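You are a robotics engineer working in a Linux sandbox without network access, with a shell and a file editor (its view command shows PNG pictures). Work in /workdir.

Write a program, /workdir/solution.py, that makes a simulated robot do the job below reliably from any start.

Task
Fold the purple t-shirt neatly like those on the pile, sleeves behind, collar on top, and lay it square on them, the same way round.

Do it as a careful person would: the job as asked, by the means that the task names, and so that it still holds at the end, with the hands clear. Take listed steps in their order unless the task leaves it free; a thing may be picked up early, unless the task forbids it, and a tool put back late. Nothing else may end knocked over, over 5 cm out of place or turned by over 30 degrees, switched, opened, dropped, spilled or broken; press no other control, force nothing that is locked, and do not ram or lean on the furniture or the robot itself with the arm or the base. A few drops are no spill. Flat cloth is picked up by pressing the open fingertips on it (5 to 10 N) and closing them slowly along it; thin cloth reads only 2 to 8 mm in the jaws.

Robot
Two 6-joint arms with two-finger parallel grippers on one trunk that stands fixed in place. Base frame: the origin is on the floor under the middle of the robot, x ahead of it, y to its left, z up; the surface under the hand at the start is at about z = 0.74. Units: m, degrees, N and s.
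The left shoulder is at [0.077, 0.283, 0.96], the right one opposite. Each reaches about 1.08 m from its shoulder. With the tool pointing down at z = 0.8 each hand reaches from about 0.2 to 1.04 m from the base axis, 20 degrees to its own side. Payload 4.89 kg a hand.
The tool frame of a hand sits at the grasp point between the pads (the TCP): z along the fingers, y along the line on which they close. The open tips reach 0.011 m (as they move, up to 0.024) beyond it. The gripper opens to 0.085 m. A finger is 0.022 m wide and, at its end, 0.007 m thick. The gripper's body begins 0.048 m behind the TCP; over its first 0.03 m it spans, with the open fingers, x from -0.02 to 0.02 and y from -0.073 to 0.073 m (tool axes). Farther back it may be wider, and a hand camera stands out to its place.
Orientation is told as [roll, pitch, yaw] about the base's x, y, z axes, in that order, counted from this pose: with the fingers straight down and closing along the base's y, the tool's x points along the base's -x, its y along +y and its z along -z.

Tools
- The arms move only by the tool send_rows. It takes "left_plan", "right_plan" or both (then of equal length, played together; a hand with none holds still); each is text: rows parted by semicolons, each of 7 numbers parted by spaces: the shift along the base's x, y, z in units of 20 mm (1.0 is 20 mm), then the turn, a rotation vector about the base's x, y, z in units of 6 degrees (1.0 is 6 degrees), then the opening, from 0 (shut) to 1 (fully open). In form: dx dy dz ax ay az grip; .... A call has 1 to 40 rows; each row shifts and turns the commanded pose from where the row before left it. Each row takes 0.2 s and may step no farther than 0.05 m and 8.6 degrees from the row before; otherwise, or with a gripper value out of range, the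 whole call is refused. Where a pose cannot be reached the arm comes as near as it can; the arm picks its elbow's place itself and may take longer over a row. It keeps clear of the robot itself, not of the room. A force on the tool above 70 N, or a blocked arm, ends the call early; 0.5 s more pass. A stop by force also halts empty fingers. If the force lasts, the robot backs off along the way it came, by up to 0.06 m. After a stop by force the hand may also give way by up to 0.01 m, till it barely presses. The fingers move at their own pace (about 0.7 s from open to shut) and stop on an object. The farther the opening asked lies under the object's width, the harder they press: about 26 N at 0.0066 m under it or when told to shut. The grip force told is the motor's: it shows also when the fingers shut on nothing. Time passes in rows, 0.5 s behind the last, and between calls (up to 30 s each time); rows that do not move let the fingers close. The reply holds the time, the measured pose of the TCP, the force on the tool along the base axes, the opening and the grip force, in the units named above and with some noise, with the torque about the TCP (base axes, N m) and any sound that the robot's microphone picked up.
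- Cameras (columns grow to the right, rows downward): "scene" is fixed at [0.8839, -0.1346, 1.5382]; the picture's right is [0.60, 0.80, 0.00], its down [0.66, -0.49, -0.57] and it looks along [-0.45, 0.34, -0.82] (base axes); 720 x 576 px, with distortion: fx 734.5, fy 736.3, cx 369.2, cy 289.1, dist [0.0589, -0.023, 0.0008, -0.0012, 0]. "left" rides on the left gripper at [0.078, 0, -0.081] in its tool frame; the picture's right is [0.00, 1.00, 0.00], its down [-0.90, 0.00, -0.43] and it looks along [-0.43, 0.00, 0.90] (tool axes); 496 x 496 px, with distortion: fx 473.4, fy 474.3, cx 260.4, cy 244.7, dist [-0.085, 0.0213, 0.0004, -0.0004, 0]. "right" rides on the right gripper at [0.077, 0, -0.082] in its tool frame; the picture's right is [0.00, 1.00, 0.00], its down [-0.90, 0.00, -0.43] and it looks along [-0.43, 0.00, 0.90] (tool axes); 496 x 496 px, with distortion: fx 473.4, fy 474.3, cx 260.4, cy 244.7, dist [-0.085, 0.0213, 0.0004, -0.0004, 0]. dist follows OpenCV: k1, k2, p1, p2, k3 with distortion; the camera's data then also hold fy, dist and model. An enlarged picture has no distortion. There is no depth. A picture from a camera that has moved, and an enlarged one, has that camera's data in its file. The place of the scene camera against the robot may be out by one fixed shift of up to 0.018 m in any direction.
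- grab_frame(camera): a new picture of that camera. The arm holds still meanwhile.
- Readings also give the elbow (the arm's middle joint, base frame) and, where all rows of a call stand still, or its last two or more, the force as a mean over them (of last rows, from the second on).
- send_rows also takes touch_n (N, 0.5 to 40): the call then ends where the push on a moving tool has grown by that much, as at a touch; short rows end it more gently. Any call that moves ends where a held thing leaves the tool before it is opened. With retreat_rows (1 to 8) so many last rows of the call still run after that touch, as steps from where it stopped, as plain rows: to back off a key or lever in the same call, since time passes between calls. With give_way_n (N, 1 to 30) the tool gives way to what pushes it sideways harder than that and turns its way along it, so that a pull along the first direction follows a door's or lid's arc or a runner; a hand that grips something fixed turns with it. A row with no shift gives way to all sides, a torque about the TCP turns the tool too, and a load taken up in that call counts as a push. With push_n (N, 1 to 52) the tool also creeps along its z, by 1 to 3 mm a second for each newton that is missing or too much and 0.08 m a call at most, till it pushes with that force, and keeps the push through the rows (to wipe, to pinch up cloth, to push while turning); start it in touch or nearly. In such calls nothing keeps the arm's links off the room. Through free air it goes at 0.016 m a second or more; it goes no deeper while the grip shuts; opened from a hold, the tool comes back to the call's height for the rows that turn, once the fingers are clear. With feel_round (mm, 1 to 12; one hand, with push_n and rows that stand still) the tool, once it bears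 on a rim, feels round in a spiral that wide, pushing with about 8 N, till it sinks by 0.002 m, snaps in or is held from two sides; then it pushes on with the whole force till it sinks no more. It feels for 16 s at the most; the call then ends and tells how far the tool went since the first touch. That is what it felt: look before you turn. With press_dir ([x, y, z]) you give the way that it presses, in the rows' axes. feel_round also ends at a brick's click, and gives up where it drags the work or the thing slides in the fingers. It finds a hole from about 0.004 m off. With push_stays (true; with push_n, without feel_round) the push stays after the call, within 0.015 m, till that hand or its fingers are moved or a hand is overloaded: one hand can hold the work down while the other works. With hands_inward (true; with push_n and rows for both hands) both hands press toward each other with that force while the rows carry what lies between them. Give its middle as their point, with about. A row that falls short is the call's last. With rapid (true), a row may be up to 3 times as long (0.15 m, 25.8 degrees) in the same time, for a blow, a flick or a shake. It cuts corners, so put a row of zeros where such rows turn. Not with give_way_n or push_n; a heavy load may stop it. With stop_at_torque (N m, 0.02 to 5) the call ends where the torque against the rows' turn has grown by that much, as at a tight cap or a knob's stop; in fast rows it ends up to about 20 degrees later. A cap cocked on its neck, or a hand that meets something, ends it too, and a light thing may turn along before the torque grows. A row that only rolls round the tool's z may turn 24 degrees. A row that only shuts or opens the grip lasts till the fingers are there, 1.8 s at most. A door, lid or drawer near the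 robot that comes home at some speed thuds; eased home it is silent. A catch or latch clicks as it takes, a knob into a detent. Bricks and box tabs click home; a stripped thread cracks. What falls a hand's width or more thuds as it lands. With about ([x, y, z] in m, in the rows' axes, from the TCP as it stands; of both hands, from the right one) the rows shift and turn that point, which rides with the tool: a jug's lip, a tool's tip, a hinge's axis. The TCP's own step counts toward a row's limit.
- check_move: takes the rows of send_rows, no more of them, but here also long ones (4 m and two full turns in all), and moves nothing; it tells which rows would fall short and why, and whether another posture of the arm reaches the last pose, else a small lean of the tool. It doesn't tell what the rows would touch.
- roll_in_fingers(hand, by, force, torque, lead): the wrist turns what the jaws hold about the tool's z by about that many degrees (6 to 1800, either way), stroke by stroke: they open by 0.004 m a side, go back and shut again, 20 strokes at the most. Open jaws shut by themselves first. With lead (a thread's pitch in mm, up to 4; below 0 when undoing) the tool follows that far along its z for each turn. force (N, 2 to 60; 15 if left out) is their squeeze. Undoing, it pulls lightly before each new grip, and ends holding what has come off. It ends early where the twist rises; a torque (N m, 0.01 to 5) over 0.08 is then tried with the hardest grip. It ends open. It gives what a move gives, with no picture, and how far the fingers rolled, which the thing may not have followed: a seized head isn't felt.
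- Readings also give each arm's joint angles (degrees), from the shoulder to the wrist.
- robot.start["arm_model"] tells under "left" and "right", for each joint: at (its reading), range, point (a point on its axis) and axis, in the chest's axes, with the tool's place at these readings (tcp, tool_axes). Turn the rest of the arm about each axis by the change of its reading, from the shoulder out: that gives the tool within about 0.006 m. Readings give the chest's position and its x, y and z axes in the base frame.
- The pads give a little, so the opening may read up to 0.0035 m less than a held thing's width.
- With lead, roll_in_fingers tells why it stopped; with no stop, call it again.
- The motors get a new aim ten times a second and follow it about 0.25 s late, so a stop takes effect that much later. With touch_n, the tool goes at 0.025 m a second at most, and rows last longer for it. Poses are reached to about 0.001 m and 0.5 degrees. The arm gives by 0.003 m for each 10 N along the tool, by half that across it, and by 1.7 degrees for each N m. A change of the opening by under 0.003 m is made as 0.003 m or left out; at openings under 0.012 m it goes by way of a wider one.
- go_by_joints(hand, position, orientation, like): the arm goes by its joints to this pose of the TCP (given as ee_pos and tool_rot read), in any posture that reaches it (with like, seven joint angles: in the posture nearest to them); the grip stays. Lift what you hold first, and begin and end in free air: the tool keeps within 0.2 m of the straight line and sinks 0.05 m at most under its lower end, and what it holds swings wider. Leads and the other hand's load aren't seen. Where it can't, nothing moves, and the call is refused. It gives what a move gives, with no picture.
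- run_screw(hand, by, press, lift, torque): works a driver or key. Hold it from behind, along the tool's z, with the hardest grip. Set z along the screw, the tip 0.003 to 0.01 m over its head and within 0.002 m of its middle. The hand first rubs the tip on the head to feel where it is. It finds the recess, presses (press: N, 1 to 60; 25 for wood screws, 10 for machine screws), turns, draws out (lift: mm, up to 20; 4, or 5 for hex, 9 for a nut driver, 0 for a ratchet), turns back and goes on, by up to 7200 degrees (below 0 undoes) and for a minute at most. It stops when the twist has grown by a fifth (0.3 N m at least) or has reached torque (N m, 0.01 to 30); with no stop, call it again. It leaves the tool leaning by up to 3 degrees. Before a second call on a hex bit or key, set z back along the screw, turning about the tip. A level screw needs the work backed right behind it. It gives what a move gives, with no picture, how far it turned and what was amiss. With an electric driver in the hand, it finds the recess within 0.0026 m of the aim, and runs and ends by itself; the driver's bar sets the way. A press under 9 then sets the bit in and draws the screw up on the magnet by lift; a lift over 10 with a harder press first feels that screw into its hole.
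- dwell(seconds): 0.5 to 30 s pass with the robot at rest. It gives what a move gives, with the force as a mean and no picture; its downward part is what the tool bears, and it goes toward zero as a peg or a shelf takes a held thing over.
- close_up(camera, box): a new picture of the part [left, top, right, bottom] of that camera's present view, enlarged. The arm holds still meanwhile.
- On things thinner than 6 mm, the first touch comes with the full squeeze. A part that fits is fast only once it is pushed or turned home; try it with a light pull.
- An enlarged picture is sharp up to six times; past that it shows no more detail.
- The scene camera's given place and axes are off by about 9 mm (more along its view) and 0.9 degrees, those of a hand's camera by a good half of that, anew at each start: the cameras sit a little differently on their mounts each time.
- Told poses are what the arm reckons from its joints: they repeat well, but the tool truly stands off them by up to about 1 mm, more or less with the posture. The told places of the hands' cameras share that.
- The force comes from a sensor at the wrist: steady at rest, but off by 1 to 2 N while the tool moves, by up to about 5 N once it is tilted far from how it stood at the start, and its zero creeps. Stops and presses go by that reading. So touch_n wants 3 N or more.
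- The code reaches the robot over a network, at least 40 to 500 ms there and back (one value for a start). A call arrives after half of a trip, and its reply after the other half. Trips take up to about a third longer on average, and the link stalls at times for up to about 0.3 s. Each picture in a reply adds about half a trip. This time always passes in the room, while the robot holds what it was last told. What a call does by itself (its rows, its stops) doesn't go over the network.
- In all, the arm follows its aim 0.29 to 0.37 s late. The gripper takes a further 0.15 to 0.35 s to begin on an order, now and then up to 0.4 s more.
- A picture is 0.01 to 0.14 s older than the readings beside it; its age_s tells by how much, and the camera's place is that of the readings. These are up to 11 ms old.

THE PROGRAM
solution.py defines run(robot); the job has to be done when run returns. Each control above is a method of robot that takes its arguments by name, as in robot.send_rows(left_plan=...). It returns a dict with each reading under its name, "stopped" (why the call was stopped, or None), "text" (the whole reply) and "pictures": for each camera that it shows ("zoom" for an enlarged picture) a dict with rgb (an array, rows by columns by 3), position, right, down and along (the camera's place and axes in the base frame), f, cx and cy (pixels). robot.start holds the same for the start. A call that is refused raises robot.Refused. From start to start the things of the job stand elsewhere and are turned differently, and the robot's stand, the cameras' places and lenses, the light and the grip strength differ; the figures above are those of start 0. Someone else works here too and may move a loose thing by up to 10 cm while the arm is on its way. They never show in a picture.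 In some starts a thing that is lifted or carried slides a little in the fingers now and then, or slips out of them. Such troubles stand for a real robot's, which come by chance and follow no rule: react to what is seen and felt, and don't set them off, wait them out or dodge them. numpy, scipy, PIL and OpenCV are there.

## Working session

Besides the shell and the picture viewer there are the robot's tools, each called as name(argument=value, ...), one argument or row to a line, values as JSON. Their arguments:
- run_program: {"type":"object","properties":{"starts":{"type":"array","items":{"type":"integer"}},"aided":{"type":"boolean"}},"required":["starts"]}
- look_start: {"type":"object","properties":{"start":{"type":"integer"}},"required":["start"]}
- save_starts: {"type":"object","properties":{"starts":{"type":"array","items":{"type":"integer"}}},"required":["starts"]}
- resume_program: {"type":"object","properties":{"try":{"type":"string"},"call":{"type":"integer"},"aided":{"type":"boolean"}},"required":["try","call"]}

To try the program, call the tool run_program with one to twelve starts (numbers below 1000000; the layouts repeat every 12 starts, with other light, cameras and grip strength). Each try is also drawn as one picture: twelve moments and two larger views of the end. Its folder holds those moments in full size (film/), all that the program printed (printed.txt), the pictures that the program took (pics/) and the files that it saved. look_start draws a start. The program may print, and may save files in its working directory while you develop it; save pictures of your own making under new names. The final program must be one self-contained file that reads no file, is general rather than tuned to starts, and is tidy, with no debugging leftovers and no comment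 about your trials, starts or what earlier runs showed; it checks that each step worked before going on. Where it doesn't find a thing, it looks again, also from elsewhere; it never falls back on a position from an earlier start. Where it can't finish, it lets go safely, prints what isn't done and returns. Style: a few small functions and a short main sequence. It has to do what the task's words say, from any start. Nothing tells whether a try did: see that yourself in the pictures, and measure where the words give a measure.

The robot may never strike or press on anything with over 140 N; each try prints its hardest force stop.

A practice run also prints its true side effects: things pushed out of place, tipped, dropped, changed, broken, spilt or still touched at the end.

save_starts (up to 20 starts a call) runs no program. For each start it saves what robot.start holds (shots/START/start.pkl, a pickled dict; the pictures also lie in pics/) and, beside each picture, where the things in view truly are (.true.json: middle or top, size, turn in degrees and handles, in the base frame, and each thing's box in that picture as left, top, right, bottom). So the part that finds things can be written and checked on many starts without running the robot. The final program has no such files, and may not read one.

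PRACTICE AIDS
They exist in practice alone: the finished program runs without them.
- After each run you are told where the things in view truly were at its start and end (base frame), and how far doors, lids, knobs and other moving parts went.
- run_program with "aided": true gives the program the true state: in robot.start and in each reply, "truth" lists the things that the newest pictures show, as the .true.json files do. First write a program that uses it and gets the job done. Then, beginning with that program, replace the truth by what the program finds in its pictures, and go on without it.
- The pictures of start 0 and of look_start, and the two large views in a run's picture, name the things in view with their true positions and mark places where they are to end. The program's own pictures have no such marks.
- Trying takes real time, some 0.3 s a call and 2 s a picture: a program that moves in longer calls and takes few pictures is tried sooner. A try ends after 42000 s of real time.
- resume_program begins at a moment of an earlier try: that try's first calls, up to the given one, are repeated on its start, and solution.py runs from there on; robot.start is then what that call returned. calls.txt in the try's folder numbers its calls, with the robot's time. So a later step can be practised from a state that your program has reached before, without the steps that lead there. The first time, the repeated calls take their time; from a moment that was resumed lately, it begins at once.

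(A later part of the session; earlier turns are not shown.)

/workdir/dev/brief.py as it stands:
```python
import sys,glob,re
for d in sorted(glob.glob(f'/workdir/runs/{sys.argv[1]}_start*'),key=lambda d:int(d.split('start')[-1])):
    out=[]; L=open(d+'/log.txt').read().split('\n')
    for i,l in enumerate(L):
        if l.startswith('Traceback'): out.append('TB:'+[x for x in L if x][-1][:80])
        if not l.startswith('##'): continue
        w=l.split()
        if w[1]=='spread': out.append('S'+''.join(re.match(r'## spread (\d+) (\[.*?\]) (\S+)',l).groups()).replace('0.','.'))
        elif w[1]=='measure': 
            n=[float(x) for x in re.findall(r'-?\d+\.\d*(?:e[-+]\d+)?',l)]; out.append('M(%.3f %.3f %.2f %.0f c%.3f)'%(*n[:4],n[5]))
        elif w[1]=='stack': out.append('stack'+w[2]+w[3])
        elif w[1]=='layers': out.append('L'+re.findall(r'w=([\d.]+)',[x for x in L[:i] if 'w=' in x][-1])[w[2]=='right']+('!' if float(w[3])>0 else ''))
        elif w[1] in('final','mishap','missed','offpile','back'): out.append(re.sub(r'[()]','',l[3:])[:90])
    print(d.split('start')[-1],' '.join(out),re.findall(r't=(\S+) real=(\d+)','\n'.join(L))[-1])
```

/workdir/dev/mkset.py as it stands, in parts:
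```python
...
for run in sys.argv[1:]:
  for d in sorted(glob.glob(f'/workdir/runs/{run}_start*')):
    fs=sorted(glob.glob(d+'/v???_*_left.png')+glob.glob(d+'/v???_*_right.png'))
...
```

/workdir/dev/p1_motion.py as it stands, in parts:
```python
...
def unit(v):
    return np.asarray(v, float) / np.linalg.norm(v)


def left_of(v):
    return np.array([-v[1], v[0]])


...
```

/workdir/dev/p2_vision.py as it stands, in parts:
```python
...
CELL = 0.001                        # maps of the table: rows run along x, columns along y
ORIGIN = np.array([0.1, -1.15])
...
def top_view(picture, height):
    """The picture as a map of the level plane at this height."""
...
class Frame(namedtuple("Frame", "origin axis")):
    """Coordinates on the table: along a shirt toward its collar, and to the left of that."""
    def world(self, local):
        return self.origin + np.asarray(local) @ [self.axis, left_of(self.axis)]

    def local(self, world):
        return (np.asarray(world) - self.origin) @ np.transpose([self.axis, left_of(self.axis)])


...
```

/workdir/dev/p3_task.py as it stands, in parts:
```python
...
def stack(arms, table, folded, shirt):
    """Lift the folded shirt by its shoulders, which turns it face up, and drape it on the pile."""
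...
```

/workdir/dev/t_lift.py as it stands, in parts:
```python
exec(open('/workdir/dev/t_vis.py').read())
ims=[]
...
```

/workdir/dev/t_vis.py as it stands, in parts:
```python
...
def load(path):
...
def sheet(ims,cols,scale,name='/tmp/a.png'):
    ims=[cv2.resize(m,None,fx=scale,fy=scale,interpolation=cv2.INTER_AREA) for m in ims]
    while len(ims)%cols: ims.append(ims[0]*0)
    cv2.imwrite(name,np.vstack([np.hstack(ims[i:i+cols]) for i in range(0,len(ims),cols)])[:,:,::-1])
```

run_program(
  starts=[204,205,206,207,208,209,210,211,212,213,214,215],
  aided=true,
)

```text
start 204: the program ran to its end; ended at 487 s after 238 calls; force stops 0; side effects: none; picture: runs/019_start204/film.png
truly, at the start (base frame, m): purple t-shirt middle [0.683, 0.095, 0.766], its own corners (two of the hem, then the upper outer ends) [[0.702, 0.094, 0.741], [0.652, 0.138, 0.741], [0.62, 0.166, 0.745], [0.768, 0.045, 0.741]], the middle of its top edge [0.647, 0.204, 0.741], 24% lying open; folded purple t-shirt middle [0.53, -0.288, 0.771], turned -84.0 degrees; folded purple t-shirt middle [0.542, -0.279, 0.75], turned -86.0 degrees
truly, at the end (base frame, m): purple t-shirt middle [0.616, 0.101, 0.745], its own corners (two of the hem, then the upper outer ends) [[0.831, 0.258, 0.742], [0.848, -0.032, 0.748], [0.543, -0.119, 0.743], [0.526, 0.239, 0.742]], the middle of its top edge [0.413, 0.094, 0.742], 91% lying open; folded purple t-shirt middle [0.53, -0.288, 0.771], turned -84.0 degrees; folded purple t-shirt middle [0.542, -0.279, 0.75], turned -86.0 degrees; peg bowl middle [0.945, -0.5, 0.766], turned 90.0 degrees
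 975, in run
    after(arms, table)
    ~~~~~^^^^^^^^^^^^^
  File "solution.py", line 1052, in after
    spread(arms, table)
    ~~~~~~^^^^^^^^^^^^^
  File "solution.py", line 780, in spread
    raise Mishap("the shirt did not come to lie flat")
<run_path>.Mishap: the shirt did not come to lie flat

start 205: the program ran to its end; ended at 405 s after 188 calls; force stops 0; side effects: none; picture: runs/019_start205/film.png
truly, at the start (base frame, m): purple t-shirt middle [0.747, 0.122, 0.766], its own corners (two of the hem, then the upper outer ends) [[0.766, 0.124, 0.741], [0.711, 0.162, 0.741], [0.676, 0.185, 0.745], [0.838, 0.084, 0.741]], the middle of its top edge [0.698, 0.227, 0.741], 24% lying open; folded purple t-shirt middle [0.783, -0.168, 0.771], turned -57.0 degrees; folded purple t-shirt middle [0.788, -0.163, 0.75], turned -60.0 degrees
truly, at the end (base frame, m): purple t-shirt middle [0.715, 0.16, 0.745], its own corners (two of the hem, then the upper outer ends) [[0.943, 0.292, 0.753], [0.936, 0.005, 0.742], [0.624, 0.025, 0.741], [0.642, 0.318, 0.741]], the middle of its top edge [0.518, 0.162, 0.742], 90% lying open

start 206: the program ran to its end; ended at 491 s after 215 calls; force stops 0; side effects: none; picture: runs/019_start206/film.png
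truly, at the start (base frame, m): purple t-shirt middle [0.566, -0.033, 0.766], its own corners (two of the hem, then the upper outer ends) [[0.582, -0.043, 0.741], [0.56, 0.02, 0.741], [0.545, 0.059, 0.745], [0.617, -0.118, 0.741]], the middle of its top edge [0.587, 0.08, 0.741], 24% lying open; folded purple t-shirt middle [0.516, -0.263, 0.771], turned -109.0 degrees; folded purple t-shirt middle [0.525, -0.26, 0.75], turned -112.0 degrees
truly, at the end (base frame, m): purple t-shirt middle [0.541, 0.282, 0.752], its own corners (two of the hem, then the upper outer ends) [[0.663, 0.151, 0.747], [0.708, 0.279, 0.745], [0.404, 0.406, 0.751], [0.518, 0.187, 0.741]], the middle of its top edge [0.483, 0.317, 0.742], 55% lying open
 975, in run
    after(arms, table)
    ~~~~~^^^^^^^^^^^^^
  File "solution.py", line 1052, in after
    spread(arms, table)
    ~~~~~~^^^^^^^^^^^^^
  File "solution.py", line 780, in spread
    raise Mishap("the shirt did not come to lie flat")
<run_path>.Mishap: the shirt did not come to lie flat

start 207: the program ran to its end; ended at 575 s after 242 calls; force stops 0; side effects: none; picture: runs/019_start207/film.png
truly, at the start (base frame, m): purple t-shirt middle [0.67, 0.031, 0.766], its own corners (two of the hem, then the upper outer ends) [[0.686, 0.019, 0.741], [0.669, 0.084, 0.741], [0.658, 0.125, 0.745], [0.713, -0.058, 0.741]], the middle of its top edge [0.702, 0.141, 0.741], 24% lying open; folded purple t-shirt middle [0.626, -0.251, 0.771], turned -87.0 degrees; folded purple t-shirt middle [0.638, -0.245, 0.75], turned -89.0 degrees
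truly, at the end (base frame, m): purple t-shirt middle [0.664, 0.117, 0.746], its own corners (two of the hem, then the upper outer ends) [[0.886, 0.262, 0.75], [0.883, -0.038, 0.745], [0.58, -0.05, 0.741], [0.606, 0.293, 0.741]], the middle of its top edge [0.467, 0.121, 0.744], 90% lying open; folded purple t-shirt middle [0.626, -0.251, 0.771], turned -87.0 degrees; folded purple t-shirt middle [0.638, -0.245, 0.75], turned -89.0 degrees
 975, in run
    after(arms, table)
    ~~~~~^^^^^^^^^^^^^
  File "solution.py", line 1052, in after
    spread(arms, table)
    ~~~~~~^^^^^^^^^^^^^
  File "solution.py", line 780, in spread
    raise Mishap("the shirt did not come to lie flat")
<run_path>.Mishap: the shirt did not come to lie flat

start 208: the program ran to its end; ended at 448 s after 203 calls; force stops 0; side effects: none; picture: runs/019_start208/film.png
truly, at the start (base frame, m): purple t-shirt middle [0.604, 0.044, 0.766], its own corners (two of the hem, then the upper outer ends) [[0.623, 0.04, 0.741], [0.581, 0.092, 0.741], [0.554, 0.125, 0.745], [0.68, -0.019, 0.741]], the middle of its top edge [0.588, 0.158, 0.741], 24% lying open; folded purple t-shirt middle [0.567, -0.243, 0.771], turned -83.0 degrees; folded purple t-shirt middle [0.579, -0.233, 0.75], turned -86.0 degrees
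truly, at the end (base frame, m): purple t-shirt middle [0.607, 0.291, 0.751], its own corners (two of the hem, then the upper outer ends) [[0.497, 0.396, 0.742], [0.48, 0.317, 0.756], [0.674, 0.212, 0.748], [0.515, 0.182, 0.742]], the middle of its top edge [0.763, 0.18, 0.743], 41% lying open
 975, in run
    after(arms, table)
    ~~~~~^^^^^^^^^^^^^
  File "solution.py", line 1052, in after
    spread(arms, table)
    ~~~~~~^^^^^^^^^^^^^
  File "solution.py", line 780, in spread
    raise Mishap("the shirt did not come to lie flat")
<run_path>.Mishap: the shirt did not come to lie flat

start 209: the program ran to its end; ended at 521 s after 229 calls; force stops 0; side effects: none; picture: runs/019_start209/film.png
truly, at the start (base frame, m): purple t-shirt middle [0.587, -0.306, 0.766], its own corners (two of the hem, then the upper outer ends) [[0.606, -0.307, 0.741], [0.559, -0.26, 0.741], [0.528, -0.231, 0.745], [0.67, -0.36, 0.741]], the middle of its top edge [0.558, -0.194, 0.741], 24% lying open; folded purple t-shirt middle [0.512, -0.6, 0.771], turned -100.0 degrees; folded purple t-shirt middle [0.522, -0.602, 0.75], turned -103.0 degrees
truly, at the end (base frame, m): purple t-shirt middle [0.618, -0.001, 0.746], its own corners (two of the hem, then the upper outer ends) [[0.831, 0.11, 0.746], [0.837, -0.13, 0.751], [0.544, -0.213, 0.741], [0.481, 0.18, 0.751]], the middle of its top edge [0.418, -0.013, 0.746], 89% lying open; folded purple t-shirt middle [0.512, -0.599, 0.771], turned -100.0 degrees; folded purple t-shirt middle [0.522, -0.602, 0.75], turned -103.0 degrees

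start 210: the program ran to its end; ended at 479 s after 213 calls; force stops 0; side effects: none; picture: runs/019_start210/film.png
truly, at the start (base frame, m): purple t-shirt middle [0.657, 0.128, 0.766], its own corners (two of the hem, then the upper outer ends) [[0.672, 0.116, 0.741], [0.659, 0.182, 0.741], [0.651, 0.223, 0.745], [0.695, 0.037, 0.741]], the middle of its top edge [0.696, 0.237, 0.741], 24% lying open; folded purple t-shirt middle [0.566, -0.235, 0.771], turned -103.0 degrees; folded purple t-shirt middle [0.576, -0.235, 0.75], turned -106.0 degrees
truly, at the end (base frame, m): purple t-shirt middle [0.57, 0.282, 0.75], its own corners (two of the hem, then the upper outer ends) [[0.43, 0.358, 0.747], [0.47, 0.345, 0.763], [0.781, 0.277, 0.749], [0.428, 0.171, 0.753]], the middle of its top edge [0.675, 0.148, 0.744], 60% lying open
 975, in run
    after(arms, table)
    ~~~~~^^^^^^^^^^^^^
  File "solution.py", line 1052, in after
    spread(arms, table)
    ~~~~~~^^^^^^^^^^^^^
  File "solution.py", line 780, in spread
    raise Mishap("the shirt did not come to lie flat")
<run_path>.Mishap: the shirt did not come to lie flat

start 211: the program ran to its end; ended at 446 s after 212 calls; force stops 0; side effects: none; picture: runs/019_start211/film.png
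truly, at the start (base frame, m): purple t-shirt middle [0.681, 0.133, 0.766], its own corners (two of the hem, then the upper outer ends) [[0.699, 0.13, 0.741], [0.656, 0.181, 0.741], [0.629, 0.213, 0.745], [0.758, 0.072, 0.741]], the middle of its top edge [0.661, 0.247, 0.741], 24% lying open; folded purple t-shirt middle [0.59, -0.363, 0.771], turned -66.0 degrees; folded purple t-shirt middle [0.597, -0.357, 0.75], turned -69.0 degrees
truly, at the end (base frame, m): purple t-shirt middle [0.696, 0.096, 0.75], its own corners (two of the hem, then the upper outer ends) [[0.886, 0.131, 0.744], [0.92, 0.103, 0.743], [0.678, 0.072, 0.741], [0.535, 0.139, 0.751]], the middle of its top edge [0.53, 0.048, 0.743], 68% lying open
 975, in run
    after(arms, table)
    ~~~~~^^^^^^^^^^^^^
  File "solution.py", line 1052, in after
    spread(arms, table)
    ~~~~~~^^^^^^^^^^^^^
  File "solution.py", line 780, in spread
    raise Mishap("the shirt did not come to lie flat")
<run_path>.Mishap: the shirt did not come to lie flat

start 212: the program ran to its end; ended at 472 s after 218 calls; force stops 0; side effects: none; picture: runs/019_start212/film.png
truly, at the start (base frame, m): purple t-shirt middle [0.484, -0.038, 0.766], its own corners (two of the hem, then the upper outer ends) [[0.5, -0.048, 0.741], [0.478, 0.015, 0.741], [0.463, 0.054, 0.745], [0.535, -0.123, 0.741]], the middle of its top edge [0.505, 0.075, 0.741], 24% lying open; folded purple t-shirt middle [0.384, -0.368, 0.771], turned -114.0 degrees; folded purple t-shirt middle [0.393, -0.363, 0.75], turned -116.0 degrees; peg bowl middle [0.795, -0.55, 0.766], turned 90.0 degrees
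truly, at the end (base frame, m): purple t-shirt middle [0.58, 0.128, 0.748], its own corners (two of the hem, then the upper outer ends) [[0.393, 0.164, 0.761], [0.479, 0.274, 0.744], [0.81, 0.134, 0.751], [0.438, -0.051, 0.745]], the middle of its top edge [0.69, -0.01, 0.743], 74% lying open
 975, in run
    after(arms, table)
    ~~~~~^^^^^^^^^^^^^
  File "solution.py", line 1052, in after
    spread(arms, table)
    ~~~~~~^^^^^^^^^^^^^
  File "solution.py", line 780, in spread
    raise Mishap("the shirt did not come to lie flat")
<run_path>.Mishap: the shirt did not come to lie flat

start 213: the program ran to its end; ended at 610 s after 247 calls; force stops 0; side effects: none; picture: runs/019_start213/film.png
truly, at the start (base frame, m): purple t-shirt middle [0.675, 0.068, 0.766], its own corners (two of the hem, then the upper outer ends) [[0.692, 0.06, 0.741], [0.663, 0.12, 0.741], [0.645, 0.158, 0.745], [0.734, -0.011, 0.741]], the middle of its top edge [0.685, 0.183, 0.741], 24% lying open; folded purple t-shirt middle [0.576, -0.186, 0.771], turned -56.0 degrees; folded purple t-shirt middle [0.58, -0.18, 0.75], turned -58.0 degrees
truly, at the end (base frame, m): purple t-shirt middle [0.59, 0.321, 0.75], its own corners (two of the hem, then the upper outer ends) [[0.531, 0.367, 0.741], [0.482, 0.484, 0.747], [0.396, 0.2, 0.751], [0.836, 0.328, 0.741]], the middle of its top edge [0.647, 0.149, 0.745], 65% lying open
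 975, in run
    after(arms, table)
    ~~~~~^^^^^^^^^^^^^
  File "solution.py", line 1052, in after
    spread(arms, table)
    ~~~~~~^^^^^^^^^^^^^
  File "solution.py", line 780, in spread
    raise Mishap("the shirt did not come to lie flat")
<run_path>.Mishap: the shirt did not come to lie flat

start 214: the program ran to its end; ended at 359 s after 190 calls; force stops 0; side effects: none; picture: runs/019_start214/film.png
truly, at the start (base frame, m): purple t-shirt middle [0.593, 0.093, 0.766], its own corners (two of the hem, then the upper outer ends) [[0.611, 0.087, 0.741], [0.574, 0.143, 0.741], [0.551, 0.178, 0.745], [0.662, 0.023, 0.741]], the middle of its top edge [0.587, 0.208, 0.741], 24% lying open; folded purple t-shirt middle [0.507, -0.298, 0.771], turned -87.0 degrees; folded purple t-shirt middle [0.518, -0.292, 0.75], turned -90.0 degrees
truly, at the end (base frame, m): purple t-shirt middle [0.63, 0.081, 0.744], its own corners (two of the hem, then the upper outer ends) [[0.841, 0.238, 0.749], [0.86, -0.048, 0.742], [0.54, -0.15, 0.741], [0.536, 0.218, 0.741]], the middle of its top edge [0.428, 0.067, 0.742], 91% lying open; folded purple t-shirt middle [0.507, -0.298, 0.771], turned -87.0 degrees; folded purple t-shirt middle [0.518, -0.292, 0.75], turned -90.0 degrees

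start 215: the program ran to its end; ended at 533 s after 236 calls; force stops 0; side effects: none; picture: runs/019_start215/film.png
truly, at the start (base frame, m): purple t-shirt middle [0.638, -0.04, 0.766], its own corners (two of the hem, then the upper outer ends) [[0.657, -0.04, 0.741], [0.606, 0.003, 0.741], [0.574, 0.03, 0.745], [0.724, -0.088, 0.741]], the middle of its top edge [0.6, 0.069, 0.741], 24% lying open; folded purple t-shirt middle [0.618, -0.321, 0.771], turned -80.0 degrees; folded purple t-shirt middle [0.629, -0.309, 0.75], turned -83.0 degrees
truly, at the end (base frame, m): purple t-shirt middle [0.604, 0.146, 0.746], its own corners (two of the hem, then the upper outer ends) [[0.425, -0.015, 0.742], [0.68, -0.1, 0.745], [0.809, 0.131, 0.756], [0.482, 0.217, 0.766]], the middle of its top edge [0.626, 0.224, 0.749], 76% lying open
 975, in run
    after(arms, table)
    ~~~~~^^^^^^^^^^^^^
  File "solution.py", line 1052, in after
    spread(arms, table)
    ~~~~~~^^^^^^^^^^^^^
  File "solution.py", line 780, in spread
    raise Mishap("the shirt did not come to lie flat")
<run_path>.Mishap: the shirt did not come to lie flat
```

```bash
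cd /workdir; python3 dev/brief.py 019; cd dev; python3 t_done.py 019
```

```text
204 S0[-]tips58 S1[.811 .273 .425 90]hem0 S2[.922 .285 .441 180]flat M(0.424 0.178 0.98 -177 c0.010) M(0.221 0.180 0.99 -176 c0.009) stack(32,0) L0.0073 L0.0041 back M(0.208 0.183 0.99 -163 c-0.003) stack(32,0) L0.0076 L0.0059 final [-0.044 0.003 0.043] [-0.108 -0.095] [0.11 0.103] final [-0.066 0.002 0.044] [-0.114 -0.086] [0.11 0.101] offpile 0 missed ['right'] missed ['right'] mishap the fingers did not catch the cloth offpile 1 S2[- UP]tips58 S3[.605 .227 .450 -5]tips58 S4[- UP]tips58 S5[.801 .181 .436 -59]shoulders72 S6[.843 .291 .438 70]hem0 TB:<run_path>.Mishap: the shirt did not come to lie flat ('487.3', '7001')
205 S0[-]tips58 S1[.807 .244 .413 85]hem0 S2[.907 .302 .447 180]flat M(0.428 0.176 0.99 -172 c0.017) M(0.212 0.184 0.98 -178 c0.002) stack(40,0) L0.0048 back M(0.212 0.185 0.98 -176 c0.002) stack(40,0) L0.0072 L0.0064 back M(0.209 0.187 0.98 -170 c-0.005) stack(40,0) L0.008 L0.0048 back M(0.207 0.188 0.98 -161 c-0.003) mishap the fingers did not take all layers S0[-]tips58 S1[-]tips58 S2[-]tips58 S3[.702 .294 .306 55]tips58 S4[.823 .279 .411 160]hem0 S5[.945 .295 .443 180]flat ('404.6', '6299')
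206 S0[-]tips58 S1[.835 .268 .427 85]hem0 S2[.906 .271 .443 180]flat M(0.428 0.176 0.97 -176 c0.002) M(0.222 0.179 0.98 176 c0.001) stack(32,0) L0.0064 L0.008 final [-0.045 0.01 0.03 ] [-0.116 -0.088] [0.106 0.093] final [-0.046 0.01 0.027] [-0.117 -0.088] [0.106 0.092] offpile 0 S1[- UP]edge0F S2[.703 .206 .435 65]tips58 S3[-]tips58 S4[- UP]edge0F S5[.790 .282 .420 -175 UP]shoulders72 S6[-]tips58 TB:<run_path>.Mishap: the shirt did not come to lie flat ('490.6', '7215')
207 S0[-]tips58 S1[.858 .264 .425 85]hem0 S2[.928 .286 .445 175]flat M(0.420 0.186 0.96 -177 c0.008) M(0.223 0.192 0.97 172 c0.009) stack(40,0) L0.0026! back M(0.219 0.190 0.98 166 c0.003) stack(40,0) L0.0036 back M(0.209 0.188 0.99 157 c0.004) stack(40,0) L0.0053 L0.0069 final [-0.038 0. 0.042] [-0.104 -0.11 ] [0.107 0.097] final [-0.062 0.004 0.038] [-0.113 -0.108] [0.106 0.094] offpile 0 missed ['right'] S1[-]tips58 S2[-]tips58 S3[.630 .174 .325 55]shoulders72 S4[.633 .189 .354 85]tips58 S5[.634 .242 .302 50]shoulders72 S6[.658 .291 .320 65]hem0 TB:<run_path>.Mishap: the shirt did not come to lie flat ('575.2', '7965')
208 S0[-]tips58 S1[.842 .267 .428 90]hem0 S2[.924 .298 .438 180]flat M(0.428 0.185 0.95 -172 c0.005) M(0.225 0.188 0.96 -173 c0.004) stack(32,0) L0.0074 L0.0066 final [-0.035 0.009 0.028] [-0.106 -0.094] [0.113 0.098] offpile 0 S1[- UP]tips58 S2[- UP]tips58 S3[-]tips58 S4[- UP]tips58 S5[-]tips58 S6[-]tips58 TB:<run_path>.Mishap: the shirt did not come to lie flat ('448.3', '6686')
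209 S0[-]tips58 S1[.796 .289 .406 85]hem0 S2[.940 .302 .434 180]flat M(0.417 0.185 1.00 -173 c0.010) M(0.224 0.188 0.99 -173 c0.008) stack(40,0) L0.0064! back M(0.220 0.190 1.00 -168 c0.007) stack(32,0) L0.0059! back M(0.220 0.191 1.00 -166 c-0.001) stack(32,0) L0.0064! L0.0067 final [-0.043 0.011 0.043] [-0.119 -0.094] [0.107 0.104] final [-0.053 0.01 0.035] [-0.122 -0.091] [0.106 0.109] offpile 0 S1[- UP]tips58 S2[.692 .247 .454 0 UP]hem0F S3[.810 .248 .422 175]shoulders72 S4[- UP]tips58 S5[.716 .263 .382 40 UP]hem0F S6[.913 .268 .440 180]flat ('520.4', '7345')
210 S0[-]tips58 S1[.825 .269 .411 85]hem0 S2[.919 .295 .455 -175]flat M(0.437 0.176 0.98 -168 c0.005) M(0.217 0.181 0.98 -179 c0.003) stack(32,0) L0.0032 back M(0.209 0.181 0.99 -179 c0.002) stack(32,0) L0.0043! back M(0.206 0.181 0.99 -171 c0.003) stack(32,0) L0.0065 back M(0.201 0.181 0.99 -175 c0.001) mishap the fingers did not take all layers S0[-]tips58 S1[-]tips58 S2[-]tips58 S3[-]tips58 S4[-]tips58 S5[- UP]tips58 S6[- UP]tips58 TB:<run_path>.Mishap: the shirt did not come to lie flat ('479.3', '7448')
211 S0[-]tips58 S1[.805 .232 .412 85]hem0 S2[.915 .289 .445 180]flat M(0.423 0.171 0.99 -179 c0.002) M(0.220 0.177 0.98 -180 c0.000) stack(40,0) L0.006 L0.0048 back M(0.215 0.177 0.99 -173 c-0.003) stack(40,0) L0.0072 L0.006 final [-0.035 0.022 0.039] [-0.115 -0.09 ] [0.117 0.107] offpile 0 S1[-]tips58 S2[-]tips58 S3[.670 .305 .401 140]hem0 S4[.683 .305 .418 -170]shoulders0 S5[.618 .243 .342 5]tips58 S6[-]edge0F TB:<run_path>.Mishap: the shirt did not come to lie flat ('445.8', '6549')
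212 S0[-]tips58 S1[.832 .272 .415 85]hem0 S2[.900 .282 .434 180]flat M(0.428 0.185 0.96 -171 c0.007) M(0.221 0.196 0.98 -171 c0.001) stack(32,42) L0.0068 L0.0072 final [-0.041 0.014 0.026] [-0.111 -0.1 ] [0.112 0.1 ] offpile 0 S1[- UP]tips58 S2[-]tips58 S3[-]tips58 S4[- UP]tips58 S5[- UP]tips58 S6[- UP]tips58 TB:<run_path>.Mishap: the shirt did not come to lie flat ('471.8', '7077')
213 S0[-]tips58 S1[.843 .298 .416 85]hem0 S2[.921 .316 .439 180]flat M(0.427 0.180 0.99 -171 c0.007) M(0.218 0.183 0.99 -178 c0.003) stack(40,0) L0.0036 back M(0.214 0.184 1.00 178 c-0.002) stack(40,0) L0.0048 back M(0.216 0.182 0.99 174 c0.000) stack(40,0) L0.0065 L0.0067 final [-0.049 0.013 0.042] [-0.115 -0.094] [0.106 0.099] mishap the shirt does not lie smooth and square on the pile final [-0.051 0.012 0.031] [-0.115 -0.095] [0.106 0.098] offpile 0 offpile 1 S2[- UP]drag S3[-]tips58 S4[-]tips58 S5[-]tips58 S6[- UP]tips58 TB:<run_path>.Mishap: the shirt did not come to lie flat ('610.1', '7940')
214 S0[-]tips58 S1[.771 .249 .409 85]hem0 S2[.914 .273 .439 180]flat M(0.422 0.186 0.97 -176 c0.000) M(0.225 0.189 0.96 -176 c0.004) stack(32,0) L0.0067 L0.0067 back M(0.221 0.195 0.95 -176 c-0.002) stack(32,0) L0.0064 L0.0059 final [-0.036 0.016 0.033] [-0.112 -0.104] [0.106 0.097] offpile 0 missed ['right'] missed ['right'] mishap the fingers did not catch the cloth offpile 1 S2[- UP]tips58 S3[.834 .298 .444 14 UP]hem0F S4[.939 .299 .453 -175]flat ('358.3', '5078')
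215 S0[-]tips58 S1[.815 .285 .408 85]hem0 S2[.923 .315 .442 180]flat M(0.432 0.171 0.99 -173 c0.005) M(0.219 0.174 0.98 -172 c0.004) stack(40,0) L0.0048 back M(0.216 0.177 0.99 -170 c0.000) stack(40,0) L0.0071 L0.0044! back M(0.215 0.178 0.99 -163 c-0.004) stack(40,0) L0.0071 L0.0061 final [-0.043 0.027 0.04 ] [-0.123 -0.098] [0.111 0.115] mishap the shirt does not lie smooth and square on the pile final [-0.061 0.025 0.036] [-0.126 -0.098] [0.111 0.114] offpile 0 S1[- UP]tips58 S2[-]tips58 S3[-]edge0 S4[.908 .310 .445 180 UP]shoulders72 S5[.750 .258 .360 70]hem0 S6[.891 .255 .441 175]shoulders72 TB:<run_path>.Mishap: the shirt did not come to lie flat ('533.0', '7574')
```

View /tmp/a.png

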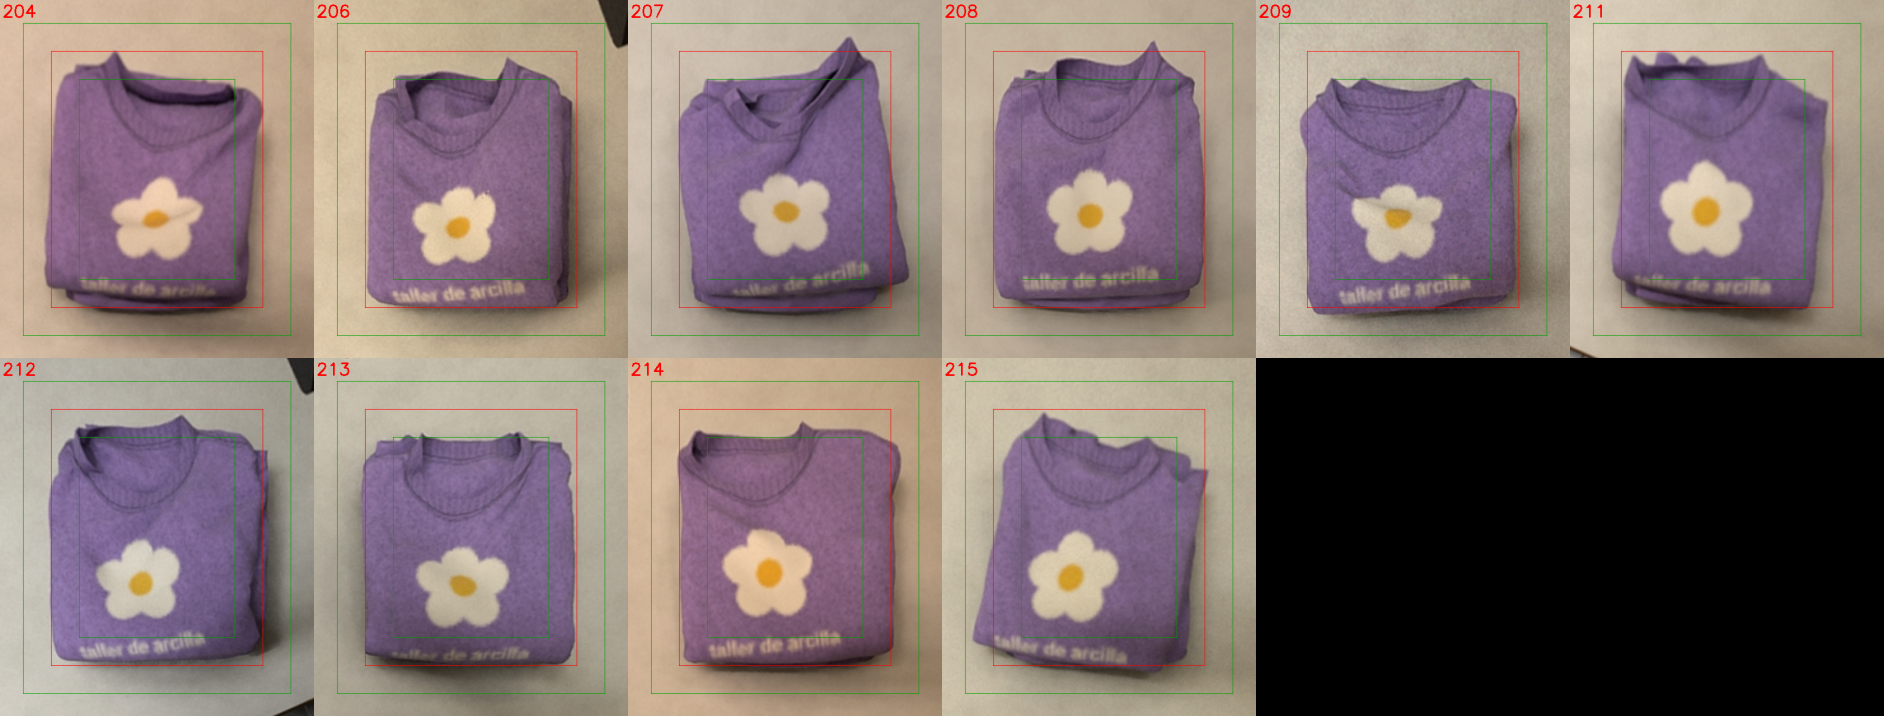

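```bash
cd /workdir/dev; cat > t_lift2.py <<'E'
exec(open('/workdir/dev/t_vis.py').read())
import re
ims=[]
for d in sorted(glob.glob(f'/workdir/runs/{sys.argv[1]}_start*'),key=lambda d:int(d.split('start')[-1])):
    for f in sorted(glob.glob(d+'/v*_lift_*.png')):
        p=load(f[:-4]); im=p['rgb'][130:430,100:420].copy()
        im=np.uint8(np.clip(np.float32(im)*150/np.percentile(im,75),0,255))
        cv2.putText(im,d.split('start')[-1]+' '+re.sub(r'.*v(\d+)_lift_(.).*',r'\1\2',f)+' w%.1f'%(p['width']*1000),(4,20),0,0.7,(255,0,0),2); ims.append(im)
sheet(ims,8,0.74)
E
python3 t_lift2.py 019
```

```text
(no output)
```

View /tmp/a.png

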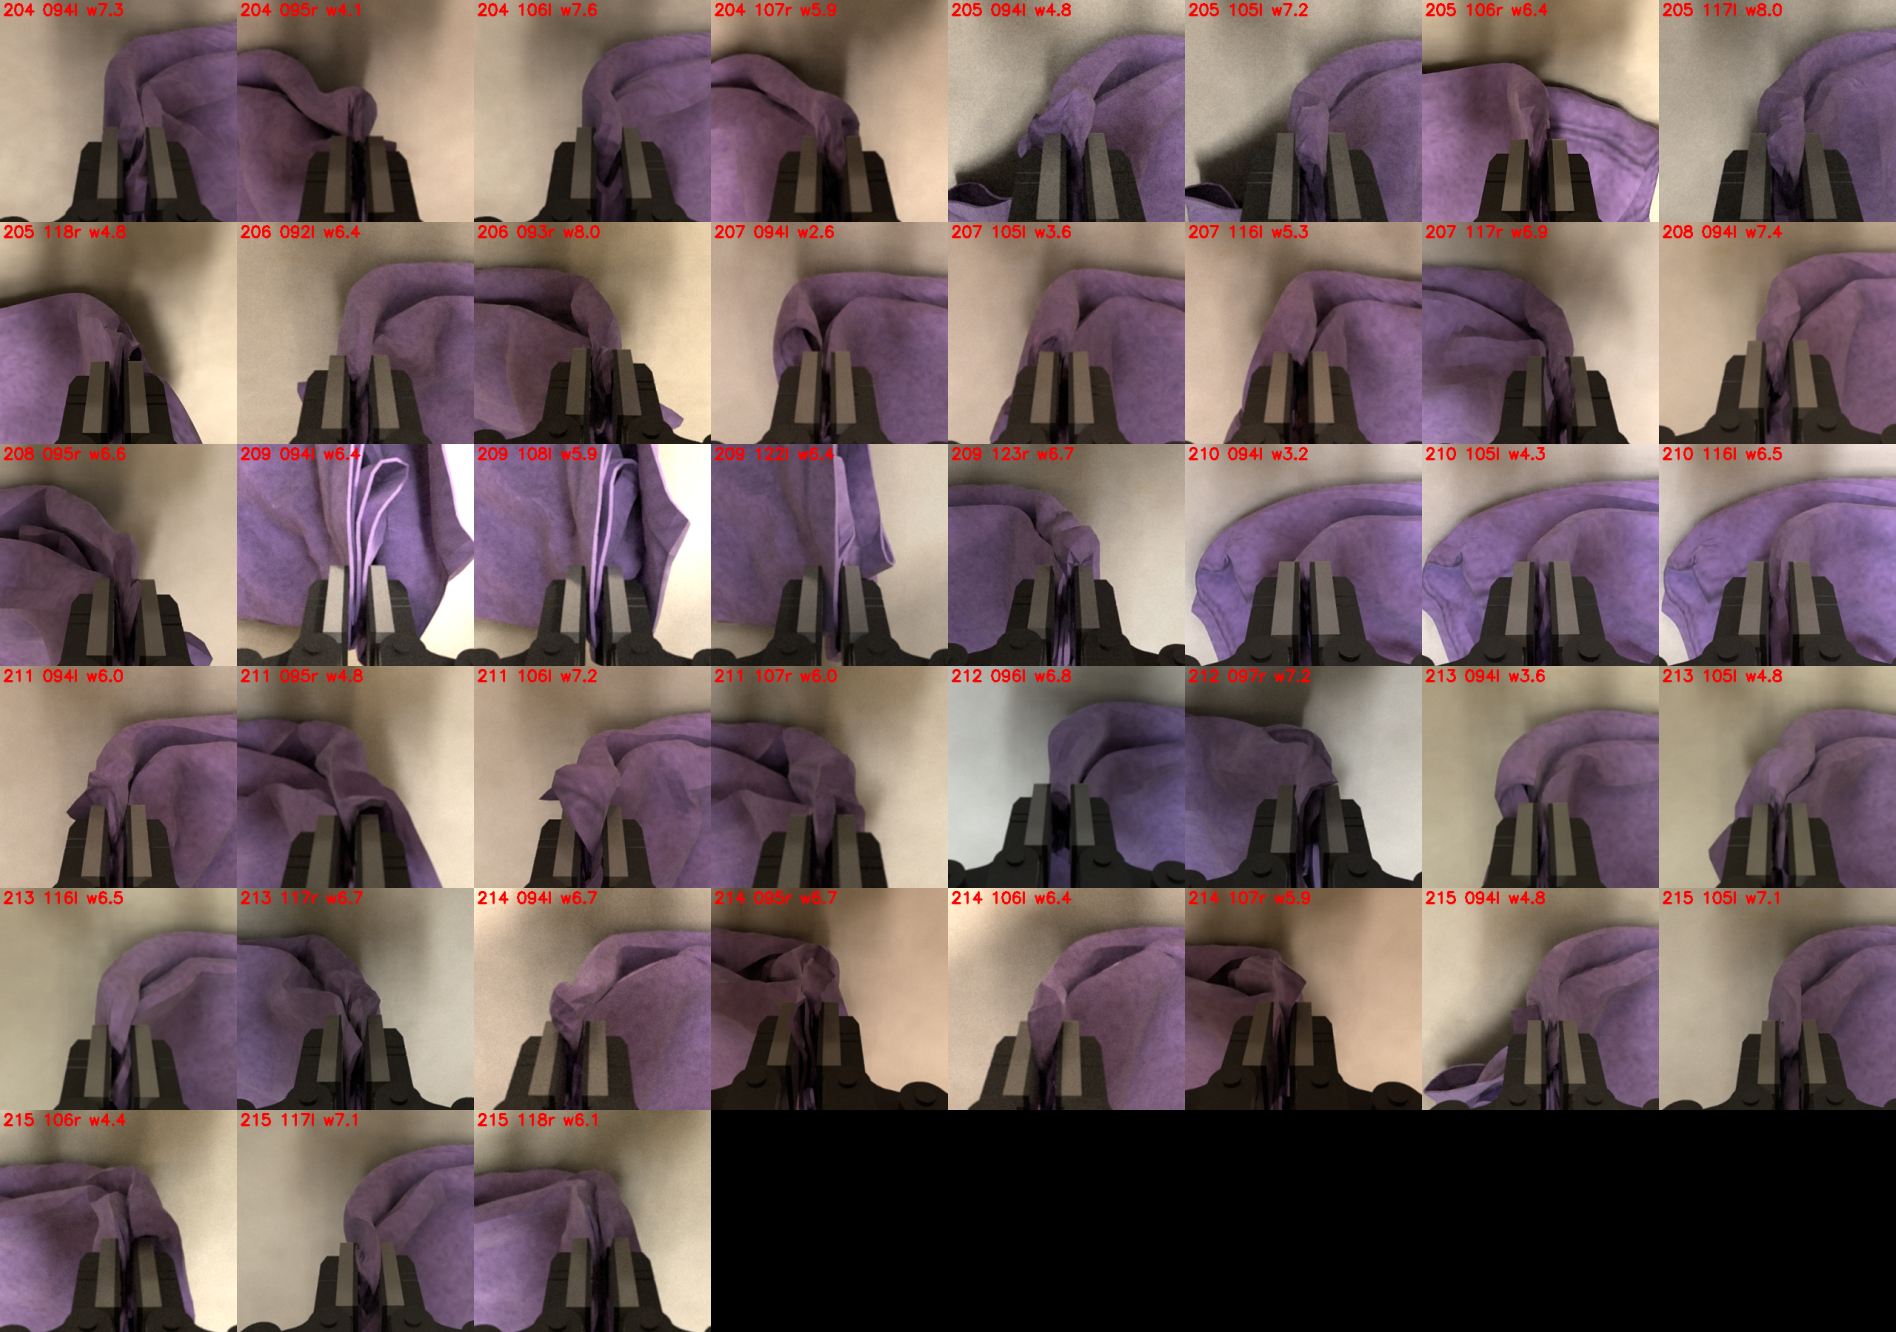

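```bash
cd /workdir/dev; cat > t_grasp.py <<'E'
exec(open('/workdir/dev/t_vis.py').read())
import re
ims=[]
for run in sys.argv[1].split(','):
  for d in sorted(glob.glob(f'/workdir/runs/{run}_start*'),key=lambda d:int(d.split('start')[-1])):
    L=open(d+'/log.txt').read().split('\n'); I=[i for i,l in enumerate(L) if l.startswith('## stack')]
    fs=sorted(glob.glob(d+'/v???_hem_left.png'))
    if not I or not fs: continue
    i=I[0]; G=re.findall(r'pose=\(\[(.*?)\]\), sweep=\(\[(.*?)\]\)',L[i]); G=[[np.array([float(x) for x in s.split(',')]) for s in g] for g in G]
    S=[l for l in L[i+1:i+8] if ' send' in l][:4]
    W=re.findall(r'w=([\d.]+)',S[-1]); Z=re.findall(r': \[[-\d.]+, [-\d.]+, ([\d.]+)\]',S[2]); Fz=re.findall(r'F=\[[-\d.]+, [-\d.]+, ([-\d.]+)\]',S[0]+S[2])
    v=top_view(load(fs[0][:-4]),0.746); pl=[g[0][:2] for g in G]
    F=Frame(np.mean(pl,0),unit(G[0][1][:2]))
    g=np.stack(np.meshgrid(np.arange(0.07,-0.07,-0.0005),np.arange(0.115,-0.115,-0.0005),indexing='ij'),-1)
    c=np.float32((F.world(g)-ORIGIN)/CELL); im=cv2.remap(v.rgb,c[...,1],c[...,0],cv2.INTER_CUBIC)
    im=np.uint8(np.clip(np.float32(im)*(125/np.median(im[20:100,160:300].mean(2))),0,255))
    px=lambda p:(int((0.115-F.local(p)[1])*2000),int((0.07-F.local(p)[0])*2000))
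    for p,s in G:
        half=np.linalg.norm(s[:2])+0.004; a=unit(s[:2])
        for sg in(-1,1): cv2.line(im,px(p[:2]+sg*half*a+0.011*left_of(a)),px(p[:2]+sg*half*a-0.011*left_of(a)),(255,0,0),1)
    sl=np.linalg.norm(G[1][0][4:6])
    cv2.putText(im,'%s s%d w %s %s'%(d.split('start')[-1],round(sl),*['%.1f'%(float(w)*1000) for w in W]),(4,18),0,0.6,(255,255,0),2); ims.append(im)
    print(d.split('start')[-1],round(sl),'w',W,'tipz',[round(float(z)-0.024*np.cos(np.radians(sl)),4) for z in Z],'F',Fz,'bite',[round(2*(np.linalg.norm(g[1][:2])+0.004)-0.006,3) for g in G])
sheet(ims,4,1)
E
python3 t_grasp.py 017,019
```

```text
192 22 w ['0.0032', '0.0061'] tipz [np.float64(0.7457), np.float64(0.7457)] F ['1.1', '-1.0', '3.0', '6.3'] bite [np.float64(0.042), np.float64(0.042)]
193 27 w ['0.0047', '0.0065'] tipz [np.float64(0.7456), np.float64(0.7456)] F ['-1.0', '0.4', '5.1', '6.1'] bite [np.float64(0.042), np.float64(0.042)]
194 32 w ['0.0067', '0.0067'] tipz [np.float64(0.7486), np.float64(0.7476)] F ['0.6', '0.1', '7.3', '7.8'] bite [np.float64(0.042), np.float64(0.042)]
198 22 w ['0.0064', '0.0059'] tipz [np.float64(0.7477), np.float64(0.7447)] F ['1.2', '0.0', '6.3', '6.4'] bite [np.float64(0.042), np.float64(0.042)]
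200 32 w ['0.0078', '0.0056'] tipz [np.float64(0.7476), np.float64(0.7516)] F ['0.8', '2.7', '6.7', '6.0'] bite [np.float64(0.043), np.float64(0.043)]
201 22 w ['0.0069', '0.0076'] tipz [np.float64(0.7467), np.float64(0.7477)] F ['-0.7', '-0.1', '7.3', '8.1'] bite [np.float64(0.042), np.float64(0.042)]
202 27 w ['0.0059', '0.0068'] tipz [np.float64(0.7486), np.float64(0.7526)] F ['-0.1', '1.5', '6.1', '5.9'] bite [np.float64(0.042), np.float64(0.042)]
203 32 w ['0.0057', '0.0067'] tipz [np.float64(0.7486), np.float64(0.7496)] F ['0.0', '-0.4', '6.9', '4.3'] bite [np.float64(0.042), np.float64(0.042)]
204 32 w ['0.0073', '0.0041'] tipz [np.float64(0.7486), np.float64(0.7466)] F ['-0.2', '0.1', '8.1', '6.0'] bite [np.float64(0.048), np.float64(0.054)]
205 40 w ['0.0048', '0.006'] tipz [np.float64(0.7476), np.float64(0.7546)] F ['-0.3', '2.8', '7.1', '3.5'] bite [np.float64(0.054), np.float64(0.052)]
206 32 w ['0.0064', '0.008'] tipz [np.float64(0.7476), np.float64(0.7466)] F ['2.1', '-0.6', '8.0', '4.3'] bite [np.float64(0.054), np.float64(0.054)]
207 40 w ['0.0026', '0.0076'] tipz [np.float64(0.7526), np.float64(0.7466)] F ['0.9', '-2.5', '2.0', '5.5'] bite [np.float64(0.046), np.float64(0.054)]
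208 32 w ['0.0074', '0.0066'] tipz [np.float64(0.7466), np.float64(0.7456)] F ['0.5', '-0.2', '6.7', '4.6'] bite [np.float64(0.046), np.float64(0.052)]
209 40 w ['0.0064', '0.0045'] tipz [np.float64(0.7476), np.float64(0.7586)] F ['-1.0', '1.7', '9.7', '2.3'] bite [np.float64(0.05), np.float64(0.054)]
210 32 w ['0.0032', '0.0076'] tipz [np.float64(0.7506), np.float64(0.7486)] F ['1.1', '0.4', '2.7', '6.0'] bite [np.float64(0.054), np.float64(0.052)]
211 40 w ['0.006', '0.0048'] tipz [np.float64(0.7486), np.float64(0.7526)] F ['-0.8', '1.0', '7.3', '2.5'] bite [np.float64(0.056), np.float64(0.053)]
212 32 w ['0.0068', '0.0072'] tipz [np.float64(0.7476), np.float64(0.7486)] F ['-1.2', '0.3', '4.3', '6.9'] bite [np.float64(0.05), np.float64(0.055)]
213 40 w ['0.0036', '0.0053'] tipz [np.float64(0.7486), np.float64(0.7466)] F ['-0.1', '0.2', '3.1', '5.4'] bite [np.float64(0.054), np.float64(0.054)]
214 32 w ['0.0067', '0.0067'] tipz [np.float64(0.7466), np.float64(0.7506)] F ['0.5', '1.2', '6.2', '5.2'] bite [np.float64(0.054), np.float64(0.05)]
215 40 w ['0.0048', '0.0037'] tipz [np.float64(0.7466), np.float64(0.7536)] F ['-1.6', '2.0', '6.0', '2.4'] bite [np.float64(0.054), np.float64(0.052)]
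```

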